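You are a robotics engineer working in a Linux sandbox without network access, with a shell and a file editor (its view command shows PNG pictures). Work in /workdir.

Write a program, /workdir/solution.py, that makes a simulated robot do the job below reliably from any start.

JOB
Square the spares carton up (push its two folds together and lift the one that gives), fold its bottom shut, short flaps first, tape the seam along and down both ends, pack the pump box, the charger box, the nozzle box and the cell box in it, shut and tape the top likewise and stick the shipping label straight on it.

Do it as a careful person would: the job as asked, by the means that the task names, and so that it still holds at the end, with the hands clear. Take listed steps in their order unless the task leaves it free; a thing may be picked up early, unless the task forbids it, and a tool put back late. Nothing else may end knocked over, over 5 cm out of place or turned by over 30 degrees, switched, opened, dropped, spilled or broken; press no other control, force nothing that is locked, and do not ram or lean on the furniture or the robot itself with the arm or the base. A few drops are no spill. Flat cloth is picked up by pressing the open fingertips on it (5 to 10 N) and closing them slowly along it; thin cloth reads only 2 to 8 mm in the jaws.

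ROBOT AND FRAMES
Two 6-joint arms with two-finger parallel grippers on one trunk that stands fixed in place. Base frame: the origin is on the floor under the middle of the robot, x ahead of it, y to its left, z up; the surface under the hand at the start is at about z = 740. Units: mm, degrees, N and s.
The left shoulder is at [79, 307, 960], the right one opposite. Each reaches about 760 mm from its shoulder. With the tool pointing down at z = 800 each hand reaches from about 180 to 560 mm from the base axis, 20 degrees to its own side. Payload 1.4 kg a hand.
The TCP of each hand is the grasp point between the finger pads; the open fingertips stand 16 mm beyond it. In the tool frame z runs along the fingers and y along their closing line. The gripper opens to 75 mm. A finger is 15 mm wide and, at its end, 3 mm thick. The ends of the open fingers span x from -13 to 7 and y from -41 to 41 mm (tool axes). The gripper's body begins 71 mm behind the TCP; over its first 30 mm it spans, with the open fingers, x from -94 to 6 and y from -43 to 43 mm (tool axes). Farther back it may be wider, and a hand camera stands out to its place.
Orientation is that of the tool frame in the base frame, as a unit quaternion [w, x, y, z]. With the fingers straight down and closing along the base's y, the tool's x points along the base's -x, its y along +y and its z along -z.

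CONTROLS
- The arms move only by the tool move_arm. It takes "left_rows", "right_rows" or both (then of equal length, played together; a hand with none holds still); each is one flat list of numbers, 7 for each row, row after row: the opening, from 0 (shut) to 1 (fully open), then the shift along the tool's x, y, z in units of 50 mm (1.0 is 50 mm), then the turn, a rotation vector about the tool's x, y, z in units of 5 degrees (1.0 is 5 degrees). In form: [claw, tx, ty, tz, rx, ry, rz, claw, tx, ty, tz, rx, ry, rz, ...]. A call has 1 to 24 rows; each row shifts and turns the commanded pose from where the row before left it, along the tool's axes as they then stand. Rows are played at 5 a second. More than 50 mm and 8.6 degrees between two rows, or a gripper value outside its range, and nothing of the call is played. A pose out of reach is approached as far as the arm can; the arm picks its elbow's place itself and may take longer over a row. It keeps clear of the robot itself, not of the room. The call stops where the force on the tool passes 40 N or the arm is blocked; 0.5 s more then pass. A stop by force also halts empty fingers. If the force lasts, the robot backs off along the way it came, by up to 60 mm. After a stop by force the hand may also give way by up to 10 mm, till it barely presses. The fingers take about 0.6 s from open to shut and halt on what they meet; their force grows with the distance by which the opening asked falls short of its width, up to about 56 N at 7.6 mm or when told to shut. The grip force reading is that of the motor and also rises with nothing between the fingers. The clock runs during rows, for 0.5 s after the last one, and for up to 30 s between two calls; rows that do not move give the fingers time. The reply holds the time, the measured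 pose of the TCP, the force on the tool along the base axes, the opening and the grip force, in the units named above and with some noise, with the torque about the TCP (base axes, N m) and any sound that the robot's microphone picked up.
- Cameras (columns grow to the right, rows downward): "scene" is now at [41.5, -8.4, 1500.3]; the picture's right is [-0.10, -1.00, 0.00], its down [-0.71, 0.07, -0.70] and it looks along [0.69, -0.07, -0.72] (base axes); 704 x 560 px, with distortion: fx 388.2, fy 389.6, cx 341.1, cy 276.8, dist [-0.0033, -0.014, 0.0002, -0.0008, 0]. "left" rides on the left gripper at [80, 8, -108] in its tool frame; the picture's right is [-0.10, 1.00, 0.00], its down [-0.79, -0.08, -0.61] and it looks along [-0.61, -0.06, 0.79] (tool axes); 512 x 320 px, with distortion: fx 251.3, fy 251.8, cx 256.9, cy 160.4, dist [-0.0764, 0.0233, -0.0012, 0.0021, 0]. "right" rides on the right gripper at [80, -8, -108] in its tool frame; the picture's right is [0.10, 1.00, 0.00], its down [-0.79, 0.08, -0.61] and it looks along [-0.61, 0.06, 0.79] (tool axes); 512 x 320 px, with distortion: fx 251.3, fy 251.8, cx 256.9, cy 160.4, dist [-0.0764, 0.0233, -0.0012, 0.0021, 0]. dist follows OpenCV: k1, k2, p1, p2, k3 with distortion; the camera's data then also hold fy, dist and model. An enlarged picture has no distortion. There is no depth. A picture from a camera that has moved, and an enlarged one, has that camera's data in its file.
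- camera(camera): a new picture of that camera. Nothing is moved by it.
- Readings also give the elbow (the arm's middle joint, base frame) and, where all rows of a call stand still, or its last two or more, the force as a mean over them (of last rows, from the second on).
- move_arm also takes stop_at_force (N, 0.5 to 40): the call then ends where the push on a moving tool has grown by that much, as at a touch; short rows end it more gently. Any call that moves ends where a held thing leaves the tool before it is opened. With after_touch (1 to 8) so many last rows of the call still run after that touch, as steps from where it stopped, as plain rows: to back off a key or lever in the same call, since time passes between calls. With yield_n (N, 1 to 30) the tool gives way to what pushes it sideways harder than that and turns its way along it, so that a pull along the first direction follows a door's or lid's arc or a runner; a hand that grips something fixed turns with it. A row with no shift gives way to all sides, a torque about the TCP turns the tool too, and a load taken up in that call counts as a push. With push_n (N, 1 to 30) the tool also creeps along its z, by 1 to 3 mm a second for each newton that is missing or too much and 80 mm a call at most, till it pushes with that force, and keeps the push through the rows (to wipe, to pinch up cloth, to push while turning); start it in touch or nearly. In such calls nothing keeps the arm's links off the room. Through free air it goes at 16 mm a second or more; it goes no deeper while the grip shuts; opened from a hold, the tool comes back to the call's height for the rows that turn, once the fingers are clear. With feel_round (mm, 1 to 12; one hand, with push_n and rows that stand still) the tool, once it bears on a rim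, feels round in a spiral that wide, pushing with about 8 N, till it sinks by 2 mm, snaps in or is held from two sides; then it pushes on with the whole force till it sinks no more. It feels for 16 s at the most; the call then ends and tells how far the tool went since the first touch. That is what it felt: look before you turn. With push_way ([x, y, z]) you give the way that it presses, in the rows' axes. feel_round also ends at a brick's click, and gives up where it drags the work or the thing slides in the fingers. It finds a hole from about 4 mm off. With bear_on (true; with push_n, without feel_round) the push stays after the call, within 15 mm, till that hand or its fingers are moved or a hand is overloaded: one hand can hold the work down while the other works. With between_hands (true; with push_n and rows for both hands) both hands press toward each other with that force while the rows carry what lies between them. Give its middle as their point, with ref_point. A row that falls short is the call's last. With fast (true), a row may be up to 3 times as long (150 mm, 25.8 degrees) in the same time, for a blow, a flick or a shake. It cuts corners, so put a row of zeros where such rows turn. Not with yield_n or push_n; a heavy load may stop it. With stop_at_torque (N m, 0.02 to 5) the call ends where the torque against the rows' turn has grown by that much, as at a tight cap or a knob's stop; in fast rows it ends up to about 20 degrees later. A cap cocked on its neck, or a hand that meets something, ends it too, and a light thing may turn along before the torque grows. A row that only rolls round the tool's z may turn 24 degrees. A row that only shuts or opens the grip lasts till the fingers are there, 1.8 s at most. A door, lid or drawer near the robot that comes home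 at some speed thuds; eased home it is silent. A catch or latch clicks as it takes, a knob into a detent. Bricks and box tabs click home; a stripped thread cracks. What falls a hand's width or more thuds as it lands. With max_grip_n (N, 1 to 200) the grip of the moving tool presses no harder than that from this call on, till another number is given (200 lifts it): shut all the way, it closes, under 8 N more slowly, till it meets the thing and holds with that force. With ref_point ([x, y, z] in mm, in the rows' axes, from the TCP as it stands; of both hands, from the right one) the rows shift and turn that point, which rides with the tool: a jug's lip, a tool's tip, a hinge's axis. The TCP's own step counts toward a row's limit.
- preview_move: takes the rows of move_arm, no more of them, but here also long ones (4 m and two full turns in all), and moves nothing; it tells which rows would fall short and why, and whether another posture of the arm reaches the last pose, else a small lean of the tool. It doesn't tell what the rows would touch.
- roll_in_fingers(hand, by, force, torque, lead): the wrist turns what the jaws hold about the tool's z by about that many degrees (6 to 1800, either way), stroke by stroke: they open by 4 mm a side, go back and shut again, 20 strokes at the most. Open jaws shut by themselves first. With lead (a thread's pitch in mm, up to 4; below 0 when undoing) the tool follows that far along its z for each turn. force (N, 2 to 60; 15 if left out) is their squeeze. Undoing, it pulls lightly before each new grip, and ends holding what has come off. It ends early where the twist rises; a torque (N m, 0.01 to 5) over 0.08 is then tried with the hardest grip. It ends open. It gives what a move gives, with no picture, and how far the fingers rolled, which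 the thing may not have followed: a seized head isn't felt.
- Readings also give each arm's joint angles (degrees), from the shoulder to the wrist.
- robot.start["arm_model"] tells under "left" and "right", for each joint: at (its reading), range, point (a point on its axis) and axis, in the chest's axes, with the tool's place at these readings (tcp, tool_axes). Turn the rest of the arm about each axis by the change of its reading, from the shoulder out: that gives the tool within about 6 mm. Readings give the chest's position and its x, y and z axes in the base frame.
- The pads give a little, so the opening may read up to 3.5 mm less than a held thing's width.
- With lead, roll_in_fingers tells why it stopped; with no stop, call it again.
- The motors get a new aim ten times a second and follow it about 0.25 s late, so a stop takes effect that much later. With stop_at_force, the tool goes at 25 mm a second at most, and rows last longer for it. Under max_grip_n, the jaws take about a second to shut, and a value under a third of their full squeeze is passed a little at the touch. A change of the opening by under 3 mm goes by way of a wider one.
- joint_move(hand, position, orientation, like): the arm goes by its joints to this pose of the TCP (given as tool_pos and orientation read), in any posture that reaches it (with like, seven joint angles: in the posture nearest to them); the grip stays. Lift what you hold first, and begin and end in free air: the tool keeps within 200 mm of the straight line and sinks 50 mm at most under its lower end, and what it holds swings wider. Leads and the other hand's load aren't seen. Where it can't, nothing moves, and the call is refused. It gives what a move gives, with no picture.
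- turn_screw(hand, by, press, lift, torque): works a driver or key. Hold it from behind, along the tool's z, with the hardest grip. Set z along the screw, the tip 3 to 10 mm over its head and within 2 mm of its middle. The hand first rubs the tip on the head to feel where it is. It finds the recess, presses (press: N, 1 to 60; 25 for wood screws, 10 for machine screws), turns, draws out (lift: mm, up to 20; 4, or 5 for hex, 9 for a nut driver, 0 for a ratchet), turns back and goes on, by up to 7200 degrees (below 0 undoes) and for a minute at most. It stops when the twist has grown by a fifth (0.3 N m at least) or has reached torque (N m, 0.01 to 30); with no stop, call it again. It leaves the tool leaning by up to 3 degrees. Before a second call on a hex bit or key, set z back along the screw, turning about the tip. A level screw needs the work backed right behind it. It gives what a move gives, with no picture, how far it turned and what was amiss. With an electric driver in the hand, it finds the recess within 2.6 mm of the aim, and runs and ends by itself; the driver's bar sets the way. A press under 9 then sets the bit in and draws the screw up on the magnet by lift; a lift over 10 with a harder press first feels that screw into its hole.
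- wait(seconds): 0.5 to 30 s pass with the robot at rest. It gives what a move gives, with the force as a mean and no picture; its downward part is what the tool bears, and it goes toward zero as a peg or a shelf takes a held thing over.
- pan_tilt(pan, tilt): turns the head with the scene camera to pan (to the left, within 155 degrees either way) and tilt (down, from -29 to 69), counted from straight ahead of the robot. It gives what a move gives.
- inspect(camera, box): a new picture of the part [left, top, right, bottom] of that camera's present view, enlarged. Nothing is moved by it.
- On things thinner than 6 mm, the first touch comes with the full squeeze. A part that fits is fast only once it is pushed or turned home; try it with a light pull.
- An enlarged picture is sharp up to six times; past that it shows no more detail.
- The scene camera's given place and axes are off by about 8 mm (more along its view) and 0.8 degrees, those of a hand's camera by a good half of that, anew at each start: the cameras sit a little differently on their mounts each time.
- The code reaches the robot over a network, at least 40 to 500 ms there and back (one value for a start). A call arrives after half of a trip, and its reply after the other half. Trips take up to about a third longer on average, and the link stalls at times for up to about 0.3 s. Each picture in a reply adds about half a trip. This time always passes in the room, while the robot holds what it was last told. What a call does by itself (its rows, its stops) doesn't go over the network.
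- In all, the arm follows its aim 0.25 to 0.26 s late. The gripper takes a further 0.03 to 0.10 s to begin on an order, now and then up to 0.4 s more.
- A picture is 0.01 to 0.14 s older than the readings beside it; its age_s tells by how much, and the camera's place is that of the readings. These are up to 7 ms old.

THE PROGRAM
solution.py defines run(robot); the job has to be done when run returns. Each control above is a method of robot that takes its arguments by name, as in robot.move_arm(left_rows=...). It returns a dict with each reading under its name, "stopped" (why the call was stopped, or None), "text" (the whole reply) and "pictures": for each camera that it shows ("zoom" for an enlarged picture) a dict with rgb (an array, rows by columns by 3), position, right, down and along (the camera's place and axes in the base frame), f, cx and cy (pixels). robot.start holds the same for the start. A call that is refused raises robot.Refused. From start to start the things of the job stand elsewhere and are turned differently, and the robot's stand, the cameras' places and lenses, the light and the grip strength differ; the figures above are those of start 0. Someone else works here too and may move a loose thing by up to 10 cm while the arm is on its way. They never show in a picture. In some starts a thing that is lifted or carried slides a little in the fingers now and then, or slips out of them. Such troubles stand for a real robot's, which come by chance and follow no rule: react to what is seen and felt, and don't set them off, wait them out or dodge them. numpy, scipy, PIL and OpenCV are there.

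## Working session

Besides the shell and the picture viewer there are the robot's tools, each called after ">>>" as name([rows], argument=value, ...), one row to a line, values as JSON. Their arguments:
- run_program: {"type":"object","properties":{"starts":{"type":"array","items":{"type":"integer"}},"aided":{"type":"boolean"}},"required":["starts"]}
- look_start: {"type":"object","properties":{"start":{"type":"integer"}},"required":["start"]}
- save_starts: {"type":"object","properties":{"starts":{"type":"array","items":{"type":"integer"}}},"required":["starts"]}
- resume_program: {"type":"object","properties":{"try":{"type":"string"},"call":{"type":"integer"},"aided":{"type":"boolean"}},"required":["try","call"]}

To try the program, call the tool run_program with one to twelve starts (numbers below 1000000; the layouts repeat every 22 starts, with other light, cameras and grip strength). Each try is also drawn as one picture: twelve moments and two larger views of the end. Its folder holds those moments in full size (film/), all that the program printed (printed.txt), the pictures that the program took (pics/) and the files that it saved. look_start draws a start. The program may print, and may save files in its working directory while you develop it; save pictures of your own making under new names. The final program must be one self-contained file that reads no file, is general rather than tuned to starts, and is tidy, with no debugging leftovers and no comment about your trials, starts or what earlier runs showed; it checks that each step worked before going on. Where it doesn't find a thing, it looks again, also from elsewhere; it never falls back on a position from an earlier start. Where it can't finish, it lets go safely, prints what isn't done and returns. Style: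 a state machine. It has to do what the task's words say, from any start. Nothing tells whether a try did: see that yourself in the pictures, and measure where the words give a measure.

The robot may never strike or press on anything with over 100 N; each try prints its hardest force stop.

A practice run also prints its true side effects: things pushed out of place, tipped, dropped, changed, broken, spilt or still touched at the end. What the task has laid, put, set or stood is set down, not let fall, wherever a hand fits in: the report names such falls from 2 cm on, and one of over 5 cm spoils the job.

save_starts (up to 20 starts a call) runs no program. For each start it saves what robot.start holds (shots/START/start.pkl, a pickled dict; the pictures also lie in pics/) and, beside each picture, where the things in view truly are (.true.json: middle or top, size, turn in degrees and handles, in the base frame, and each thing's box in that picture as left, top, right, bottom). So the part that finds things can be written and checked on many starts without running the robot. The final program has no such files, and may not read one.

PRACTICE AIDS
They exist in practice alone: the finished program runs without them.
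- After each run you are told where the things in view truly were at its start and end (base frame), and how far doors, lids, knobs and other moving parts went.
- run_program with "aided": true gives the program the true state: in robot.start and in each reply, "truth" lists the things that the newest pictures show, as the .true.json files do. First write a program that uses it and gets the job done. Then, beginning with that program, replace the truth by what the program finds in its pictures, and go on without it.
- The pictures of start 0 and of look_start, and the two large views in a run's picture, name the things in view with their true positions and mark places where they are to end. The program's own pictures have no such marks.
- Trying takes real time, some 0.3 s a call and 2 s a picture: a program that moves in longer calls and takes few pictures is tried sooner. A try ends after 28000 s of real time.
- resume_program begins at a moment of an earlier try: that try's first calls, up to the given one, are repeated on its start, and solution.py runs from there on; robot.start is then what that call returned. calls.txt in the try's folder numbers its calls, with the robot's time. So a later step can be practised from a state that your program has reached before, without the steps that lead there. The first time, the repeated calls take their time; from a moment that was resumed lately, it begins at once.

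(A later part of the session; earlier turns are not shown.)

```bash
cd /workdir; wc -l src/*; ls runs | tail -15; cp -r src dev/src_bak5; grep -n "def \|^class " src/6_job.py
```

```text
   119 src/1_geom.py
   268 src/2_arm.py
   248 src/3_things.py
   114 src/4_body.py
   503 src/5_eyes.py
  1239 src/6_job.py
  2491 total
080_start6
081_start103
082_start103
083_start102
084_start102
085_start0
085_start1
085_start100
085_start101
085_start102
085_start103
085_start3
085_start4
085_start5
085_start6
35:class Roller:
38:    def __init__(self, body, carton, grip=TAPING_GRIP):
43:    def path(self, stations):
53:    def go(self, stations):
71:    def trace(self, station):
75:class InTheWay(Trouble):
78:    def __init__(self, name, balls):
83:class Job:
86:    def __init__(self, robot):
99:    def run(self):
104:    def step(self, state):
125:    def done(self, step):
128:    def give_up(self):
138:    def come_clear(self):
156:    def lay_leftovers(self):
169:    def room(self, but=None):
175:    def need_room(self, plans, limit=ROOMY, but=None):
185:    def may_move(self, name):
188:    def travel(self, arm, goal, but=None, pace=40.0):
197:    def approach(self, arm, goal):
203:    def look_round(self):
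208:    def look_at(self, name, loose=()):
221:    def park(self, *arms):
227:    def backed_off(self, arm, q, away, blocks, opening=None):
236:    def pair(self, what, left, right, left_choices=None, right_choices=None, swivel=(24, 24)):
253:    def note(self, what, plans):
256:    def engage(self, plans, away=(), but=None):
267:    def play(self, plans, what, steps=None, pace=8.0):
275:    def let_go(self, away):
281:    def feel_table(self, postures):
296:    def start(self):
305:    def survey(self):
317:    def calibrate_in_air(self):
327:    def calibrate_on_table(self):
337:    def postures_in_sight(self, arm, tips, berth, steepest=0):
351:    def show(self, arm, postures, count, on_table):
368:    def sink(self, arm, q):
378:    def work_spot(self, but=None):
389:    def pop_open(self):
397:        def touches(angle, squeeze, aside):
405:        def plan_at(aside):
420:        def posture(angle, squeeze):
455:    def stop_at_foot(self, tubes, aside):
464:    def raise_walls(self):
473:        def plan(shove, aside):
500:    def square(self):
507:    def overbend(self):
517:        def plan(shove, aside):
548:    def plan_carry(self, start, end, rolls, ends):
577:    def carry(self, plans, result):
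588:    def stand(self):
599:    def lay_down(self):
610:    def fold_pair(self, sides, up, moment, angles):
615:        def plan(aside):
637:    def press_along(self, plans):
657:    def fold_short(self):
664:    def crease_short(self):
703:    def fold_long(self):
724:    def swivel_goal(self):
729:    def swivel_carton(self, yaw):
749:    def grip_cost(self, arm, name, thing, grip):
755:    def take(self, arm, name, grip):
768:    def close_on(self, arm, held):
777:    def forget(self, arm):
781:    def release(self, arm, play):
784:    def lay(self, arm, place, check=True):
797:    def pack(self):
815:    def bring_nearer(self, name, grips):
825:    def packing_grips(self, name):
828:    def lane(self, name):
833:    def leaning(self, place):
840:    def way_in(self, grip, place):
860:    def go_in(self, way):
865:    def go_down(self, way, offset):
879:    def come_out(self, way):
884:    def set_in(self, name, way, offset):
892:    def centre_pump(self):
919:    def make_room(self):
943:    def make_way(self, name, balls):
952:        def crowding(places):
959:    def free_room(self, name, places):
965:    def ferry(self, name, wish):
996:    def drag(self, name):
1020:    def gun_cost(self, gun, grip):
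1023:    def gun_rest(self, avoid=None):
1037:    def move_gun(self, goal):
1046:    def fetch_gun(self):
1056:    def tape(self):
1088:    def put_gun_down(self):
1094:    def check_tape(self):
1104:    def put_gun_back(self):
1111:    def plan_taping(self, carton):
1138:    def fetch_label(self):
1166:    def stick_label(self):
1175:        def plan(aside):
1198:    def press_label(self):
1219:    def check_label(self):
1224:    def trace(self, *words):
1228:def total_cost(plans):
1232:def roomiest(plan, variants):
```

```bash
cd /workdir; cat src/1_geom.py src/2_arm.py
```

```text
"""Squares the spares carton up, shuts and tapes its bottom, packs it, shuts and tapes its top, labels it.

The job is a state machine (class Job). Each state looks with the head camera, plans the hands' poses
against a model of the room, acts, and looks again to see whether the step worked.
Units: mm, degrees, N; base frame unless said otherwise.
"""
import copy
import itertools
import math
from collections import Counter, namedtuple

import cv2
import numpy as np
from scipy.optimize import least_squares, minimize
from scipy.sparse.csgraph import dijkstra
from scipy.spatial.distance import cdist
from scipy.spatial.transform import Rotation

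# ---------------------------------------------------------------------------------------------- geometry

EYE = np.eye(3)
AHEAD, LEFT, UP = EYE
TABLE_Z = 740.0

Block = namedtuple("Block", "centre axes half")


class Trouble(Exception):
    """A step did not go as it should."""


def vec(*parts):
    return np.array(parts, float)


def unit(v):
    v = np.asarray(v, float)
    return v / np.linalg.norm(v, axis=-1, keepdims=True)


def cos_sin(degrees):
    return np.cos(np.radians(degrees)), np.sin(np.radians(degrees))


def wrap(degrees, period=360):
    return (degrees + period / 2) % period - period / 2


def heading(v):
    return math.degrees(math.atan2(v[1], v[0]))


def turn(axis, degrees):
    """Rotation about an axis; an array of angles gives an array of rotations."""
    x, y, z = unit(axis)
    cross = np.array([[0, -z, y], [z, 0, -x], [-y, x, 0]])
    c, s = cos_sin(np.asarray(degrees, float)[..., None, None])
    return EYE + s * cross + (1 - c) * (cross @ cross)


def yawed(degrees):
    return turn(UP, degrees)


def rotation_vector(axes):
    return np.degrees(Rotation.from_matrix(axes).as_rotvec())


def rotation_of(vector):
    return Rotation.from_rotvec(np.radians(vector)).as_matrix()


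def tool_axes(pointing, closing):
    """Tool frame whose fingers lie along pointing and close as nearly as may be along closing."""
    z = unit(pointing)
    y = unit(closing - z * (closing @ z))
    return np.column_stack([np.cross(y, z), y, z])


def string_of_balls(start, end, count, radius):
    """Balls (x, y, z, radius) along a line; start and end may be arrays of points."""
    share = np.linspace(0, 1, count)[:, None]
    centres = np.asarray(start, float)[..., None, :] * (1 - share) + np.asarray(end, float)[..., None, :] * share
    return np.concatenate([centres, np.full(centres.shape[:-1] + (1,), float(radius))], -1)


def placed(balls, origin, axes):
    """Balls given in a frame, moved to where that frame (or each of an array of frames) stands."""
    centres = balls[:, :3] @ np.swapaxes(axes, -1, -2) + origin[..., None, :]
    return np.concatenate([centres, np.broadcast_to(balls[:, 3:], centres.shape[:-1] + (1,))], -1)


def gaps_to_blocks(balls, blocks):
    """Each ball's distance from the nearest block, below zero inside one."""
    nearest = np.full(balls.shape[:-1], 1e3, np.float32)
    points = balls[..., :3].astype(np.float32).reshape(-1, 3).T
    for block in blocks:
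        axes = block.axes.T.astype(np.float32)
        out = np.abs(axes @ points - (axes @ block.centre)[:, None].astype(np.float32))
        out -= block.half[:, None].astype(np.float32)
        gap = np.sqrt((np.maximum(out, 0) ** 2).sum(0)) + np.minimum(out.max(0), 0)
        np.minimum(nearest, gap.reshape(nearest.shape), out=nearest)
    return nearest - balls[..., 3]


def thinned(balls):
    """Fewer balls that fill about the same room."""
    balls = balls.reshape(-1, 4)
    balls = balls[np.argsort(-balls[:, 3])]
    return balls[np.unique((balls[:, :3] // 24).astype(int), axis=0, return_index=True)[1]] + vec(0, 0, 0, 4)


def gaps_to_balls(balls, others):
    """Each ball's distance from the nearest of the other balls."""
    points = balls[..., :3].reshape(-1, 3)
    gaps = [(cdist(part, others[:, :3]) - others[:, 3]).min(1) for part in np.array_split(points, 1 + len(points) // 2000)]
    return np.concatenate(gaps).reshape(balls.shape[:-1]) - balls[..., 3]


# ---------------------------------------------------------------------------------------------- the arms

JOINT_LOW = vec(-148, -88, 26, -88, 2, -118)
JOINT_HIGH = vec(173, 118, 175, 88, 178, 118)
JOINT_STIFFNESS = vec(80, 80, 80, 10, 10, 10)  # N m per radian
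WRIST_GIVE = 13.0  # where the fourth joint stays farther than this from its aim, the arm counts as blocked
JOINT_TRAVEL = vec(1.0, 0.9, 0.7, 0.5, 0.4, 0.25)  # how much a degree of each joint counts in a route
ARM_DOUBT = vec(5, 5, 4, 0.5, 0.5, 0.8, 0.8, 0.8, 1.8, 1.8, 1.5)  # the usual size of Arm.correct's errors
UPPER_ARM, FOREARM, WRIST, HAND = vec(0, 0, 264), vec(245, 0, 60), vec(74, 0, 0), vec(166.3, 0, -44)
LEVEL = np.array([[0, 0, 1], [0, 1, 0], [-1, 0, 0.0]])  # tool axes with the fingers pointing ahead
FINGERTIP = vec(0, 0, 13.5)
TIP_HALF = vec(6, 3, 0)  # half the size of the shut fingertips
FULL_OPENING = 75.0
FINGER_EDGES = unit([(0, 0.3, -1), (0, -0.3, -1), (-0.97, 0.3, -1), (-0.97, -0.3, -1)])  # from the tip; they are slippery
TRUNK = [Block(vec(-100, 0, 600), EYE, vec(260, 440, 293)), Block(vec(-35, 0, 1200), EYE, vec(30, 35, 310)),
         Block(vec(10, 0, 1490), EYE, vec(55, 70, 50))]

Load = namedtuple("Load", "balls weight middle width", defaults=(0.0,))  # what a hand holds, in the tool frame
NO_LOAD = Load(np.zeros((0, 4)), 0.0, np.zeros(3))

# One moment of a contact: the fingertip (or the finger named by finger, -1 or 1 along the tool's y) lies
# on point and pushes with force; into is the direction into the surface.
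# how tells whether any part of the finger will do, only its tip, or only its tip so square on that it grips.
ANYHOW, BY_TIP, GRIPPING = range(3)
Touch = namedtuple("Touch", "point into force blocks opening finger how", defaults=(0.0, 0, BY_TIP))
Plan = namedtuple("Plan", "free pressing touches cost")  # joint angles without and with the push


def hand_balls(side, opening):
    """The gripper in the tool frame, without the last 14 mm of its fingers."""
    parts = [string_of_balls((-44, 0, -110), (-44, 0, -166), 2, 35),
             string_of_balls((15, 0, -118), (55, 8 * side, -118), 3, 8), [[82, 8 * side, -116, 18]]]
    for x in (-4, -44, -84):
        parts += [string_of_balls((x, -38, z), (x, 38, z), 2, 10) for z in (-68, -91)]
    outline = np.vstack([np.linspace((6, 2), (6, -58), 7), np.linspace((-19, 2), (-90, -58), 9),
                         np.linspace((-12, -12), (-40, -54), 4)])
    x, z = outline.T
    for y in (-1, 1):
        parts.append(np.column_stack([x, y * (opening / 2 + 3 + (16 - z) * 0.31), z, 0 * z]))
        if opening > 10:
            parts.append(np.column_stack([x, y * opening / 2 + 0 * z, z, 0 * z])[:16:2])
    return np.vstack(parts)


class Arm:
    """One arm: its geometry, what it was last told and what it holds."""

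    def __init__(self, name):
        self.name = name
        self.side = 1 if name == "left" else -1
        self.correct(np.zeros(len(ARM_DOUBT)))
        self.told = self.read = None
        self.opening = FULL_OPENING
        self.width = FULL_OPENING
        self.load = NO_LOAD

    def correct(self, errors):
        """Takes over how the arm differs from its drawing: its base's shift and tilt, its joints' zeros."""
        self.base = vec(60, 300 * self.side, 960) + errors[:3]
        self.tilt = rotation_of(vec(*errors[3:5], 0))
        self.offsets = errors[5:]

    def chain(self, q):
        """The tool's place and axes, the joints' places and the joints' axes."""
        q = q + self.offsets
        way = -self.side
        axes = self.tilt @ yawed(way * q[..., 0])
        hinge = axes[..., 1]
        shoulder = self.base + axes @ vec(20, 0, 0)
        axes = axes @ turn(LEFT, q[..., 1])
        elbow = shoulder + axes @ UPPER_ARM
        axes = axes @ turn(LEFT, q[..., 2] - 90)
        wrist = elbow + axes @ FOREARM
        axes = axes @ turn(LEFT, q[..., 3])
        knuckle, swing = wrist + axes @ WRIST, -way * axes[..., 2]
        axes = axes @ yawed(-way * (q[..., 4] - 90)) @ turn(AHEAD, way * q[..., 5])
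        points = [self.base + 0 * elbow, shoulder, elbow, wrist, knuckle, knuckle]
        lines = [way * UP + 0 * elbow, hinge, hinge, hinge, swing, way * axes[..., 0]]
        return knuckle + axes @ HAND, axes @ LEVEL, np.stack(points, -2), np.stack(lines, -2)

    def pose(self, q=None):
        return self.chain(self.read if q is None else q)[:2]

    def tip(self, q=None):
        place, axes = self.pose(q)
        return place + axes @ FINGERTIP

    def joints(self, place, axes):
        """Joint angles for poses; for a pose out of reach the elbow comes out straight, past its limit."""
        way = -self.side
        knuckle = (place - axes @ (LEVEL.T @ HAND) - self.base) @ self.tilt
        swing = np.degrees(np.arctan2(knuckle[..., 1], knuckle[..., 0]))
        rest = yawed(-swing) @ self.tilt.T @ axes @ LEVEL.T
        bend = np.degrees(np.arcsin(np.clip(rest[..., 1, 0], -1, 1)))
        pitch = np.degrees(np.arctan2(-rest[..., 2, 0], rest[..., 0, 0]))
        roll = np.degrees(np.arctan2(-rest[..., 1, 2], rest[..., 1, 1]))
        c, s = cos_sin(pitch)
        out = np.hypot(knuckle[..., 0], knuckle[..., 1]) - 20 - WRIST[0] * c
        high = knuckle[..., 2] + WRIST[0] * s
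        span, upper, fore = np.hypot(out, high), UPPER_ARM[2], np.linalg.norm(FOREARM)

        def corner(a, b, opposite):
            return np.degrees(np.arccos(np.clip((a * a + b * b - opposite * opposite) / (2 * a * b), -1, 1)))

        lift = np.degrees(np.arctan2(out, high)) - corner(upper, span, fore)
        elbow = 180 - corner(upper, fore, span) + math.degrees(math.atan2(FOREARM[2], FOREARM[0]))
        q = np.stack([way * swing, lift, elbow, wrap(pitch - lift - elbow + 90), 90 - way * bend, way * roll], -1)
        return q - self.offsets

    @staticmethod
    def play_left(q):
        """Degrees to the nearest joint limit."""
        return np.minimum(q - JOINT_LOW, JOINT_HIGH - q).min(-1)

    def give(self, q, point, force):
        """How far the soft joints give way when the hand exerts force at point."""
        _, _, points, lines = self.chain(q)
        torque = (np.cross(np.asarray(point)[..., None, :] - points, force) * lines).sum(-1) / 1000
        return np.degrees(torque / JOINT_STIFFNESS)

    def bearing(self, q):
        """What has to be told for the arm to stand at q with its load."""
        place, axes = self.pose(q)
        return q + self.give(q, place + axes @ self.load.middle, UP * self.load.weight)

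    def push(self, point):
        """The force exerted at point, reckoned from how far the joints have given way."""
        weight = 1 / vec(0.4, 0.4, 0.4, 0.06, 0.06, 0.06) * np.radians(JOINT_STIFFNESS)
        each = np.column_stack([self.give(self.read, point, force) * weight for force in EYE])
        return np.linalg.lstsq(each, (self.told - self.bearing(self.read)) * weight, rcond=None)[0]

    def balls(self, q=None, opening=None, loaded=True):
        """The arm and its load as balls, and for each the share of the usual clearance that it needs."""
        place, axes, points, lines = self.chain(self.read if q is None else q)
        hand = hand_balls(self.side, self.width if opening is None else opening)
        elbow, wrist, knuckle = (points[..., k, :] for k in (2, 3, 4))
        outward, upward = lines[..., 3, :] * self.side, lines[..., 4, :] * self.side  # the wrist's motors stand out so
        balls = np.concatenate([placed(np.vstack([hand, self.load.balls]) if loaded else hand, place, axes),
                                string_of_balls(knuckle + upward * 46, knuckle + upward * 72, 2, 31),
                                string_of_balls(knuckle, wrist + outward * 32, 2, 35),
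                                string_of_balls(wrist, elbow + np.cross(wrist - elbow, lines[..., 3, :]) / 6, 6, 42)], -2)
        need = np.ones(balls.shape[-2])
        need[:len(hand)] = np.minimum(1, 0.1 + (16 - hand[:, 2]) / 100)
        return balls, need

    def clearance(self, q, blocks, others=None, opening=None):
        """Distance from the blocks and, less a wider berth, from the other arm's balls."""
        balls, need = self.balls(q, opening)
        gap = (gaps_to_blocks(balls, list(blocks) + TRUNK) / need).min(-1)
        if others is not None:
            gap = np.minimum(gap, (gaps_to_balls(balls, others) / need).min(-1) - 15)
        return gap

    def berth(self, q, blocks, others):
        """Like clearance, but the plain distance of any part, the fingertips too."""
        tips = string_of_balls(FINGERTIP - LEFT * self.width / 2, FINGERTIP + LEFT * self.width / 2, 2, 5)
        balls = np.concatenate([self.balls(q)[0], placed(tips, *self.pose(q))], -2)
        return np.minimum(gaps_to_blocks(balls, list(blocks) + TRUNK), gaps_to_balls(balls, others) - 15).min(-1)

    def any_axes(self, near):
        """A spread of the tool orientations that this arm can take near a point."""
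        bend, pitch, roll = np.array(list(itertools.product(range(-77, 78, 11), range(-10, 111, 10),
                                                            range(-110, 111, 20)))).T
        return yawed(heading(near - self.base)) @ turn(LEFT, pitch) @ yawed(bend) @ turn(AHEAD, roll) @ LEVEL

    def cost(self, free, pressing, blocks, others=None, opening=None, wanted=True):
        """How tight each of some postures is: well under 1 is roomy, 5 is touching or at a joint's limit."""
        play = np.minimum(self.play_left(free), self.play_left(pressing))
        cost = np.full(play.shape, 1e6)
        able = (play > 0) & wanted
        if able.any():
            gap = self.clearance(free[able], blocks, others, opening)
            twist = (pressing - free)[able]
            cost[able] = (np.exp(np.minimum((11 - gap) / 7, 12)) + np.exp((5 - play[able]) / 4)
                          + (twist ** 2).sum(-1) / 2000 + np.clip(np.abs(twist[..., 3]) - WRIST_GIVE + 2, 0, 8) / 2)
        return cost

    def touching(self, touch, axes):
        """Joint angles, without and with the push, for a touch made with the tool turned to axes."""
        tip = touch.point - touch.into * (np.abs(touch.into @ axes) @ TIP_HALF)[..., None]
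        free = self.joints(tip - axes @ (FINGERTIP + vec(0, touch.finger * touch.opening / 2, 0)), axes)
        return free, free + self.give(free, tip, touch.force)

    def plan(self, touches, choices=None, others=None, swivel=24):
        """The roomiest run of tool orientations for a run of touches.

        choices holds the orientations allowed (one array, or one for each touch, matched by index), others
        the other arm's balls at each touch; the choice changes by swivel degrees a touch at the most.
        """
        if choices is None:
            choices = self.any_axes(touches[len(touches) // 2].point)
        if np.ndim(choices) == 3:
            choices = [choices] * len(touches)
        flat = choices[0].reshape(-1, 9)
        total, came_from, postures = None, [], []
        for k, touch in enumerate(touches):
            postures.append(self.touching(touch, choices[k]))
            cost = np.zeros(len(choices[k]))
            if touch.how != ANYHOW:
                rake = np.degrees(np.arcsin((-touch.into @ choices[k] @ FINGER_EDGES.T).min(-1)))
                cost += np.exp((10 - rake) / 6)
            if touch.how == GRIPPING:
                slant = np.degrees(np.arccos(choices[k][..., 2] @ touch.into * 0.9999))
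                cost += np.exp(np.minimum(slant - 33, 50) / 5)
            cost += self.cost(*postures[-1], touch.blocks, None if others is None else others[k], touch.opening,
                              cost < 8)
            if total is not None:
                best = np.argsort(total)[:300]
                apart = np.degrees(np.arccos(np.clip((flat @ flat[best].T - 1) / 2, -1, 1)))
                ways = total[best] + np.where(apart <= swivel + 0.5, 0.15 * (apart / 20) ** 2, 1e6)
                came_from.append(best[ways.argmin(1)])
                cost = cost + ways.min(1)
            total = cost
        picks = [int(total.argmin())]
        for back in reversed(came_from):
            picks.insert(0, back[picks[0]])
        return Plan(*(np.array([postures[k][part][i] for k, i in enumerate(picks)]) for part in (0, 1)),
                    touches, float(total.min()) / len(touches))

    def shifted(self, q, shift):
        place, axes = self.pose(q)
        return self.joints(place + shift, axes)

    def nudged(self, q, shift):
        """Like shifted for a short way, but with the wrist kept still."""
        place, _, points, lines = self.chain(q)
        rates = np.cross(lines[:3], place - points[:3]).T
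        return q + np.append(np.degrees(np.linalg.solve(rates, shift)), np.zeros(3))

    def route(self, goal, blocks, others):
        """Joint angles that lead from where the arm is to goal, clear of everything; None if there are none."""
        ends = np.array([np.clip(self.read, JOINT_LOW, JOINT_HIGH), goal])
        end_places, end_gaps = self.pose(ends)[0], self.berth(ends, blocks, others)

        def clear(q):
            near = cdist(self.pose(q)[0], end_places) * 0.15 + end_gaps - 1.5
            return self.berth(q, blocks, others) >= np.minimum(22, near.min(1))

        def leg_clear(a, b):
            return clear(np.linspace(a, b, 2 + int(np.abs((b - a) * JOINT_TRAVEL).max() / 1.5))).all()

        if leg_clear(*ends):
            return ends[1:]
        chance = np.random.default_rng(0)
        for spread in (22, 45):
            between = ends[0] + (ends[1] - ends[0]) * chance.uniform(-0.1, 1.1, (500, 1)).clip(0, 1)
            between = between + chance.normal(0, spread, (500, 6)) * chance.uniform(0.3, 1, (500, 1))
            between = between[self.play_left(between) > 3]
            nodes = np.vstack([ends, between[clear(between)][:160]])
            lengths = cdist(nodes * JOINT_TRAVEL, nodes * JOINT_TRAVEL) + 6
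            known = set()
            for _ in range(400):
                before = dijkstra(lengths, indices=0, return_predecessors=True)[1]
                if before[1] < 0:
                    break
                way = [1]
                while way[0]:
                    way.insert(0, before[way[0]])
                for a, b in zip(way, way[1:]):
                    if (a, b) not in known and not leg_clear(nodes[a], nodes[b]):
                        lengths[a, b] = lengths[b, a] = 0
                        break
                    known.add((a, b))
                else:
                    return nodes[way[1:]]
        return None
```

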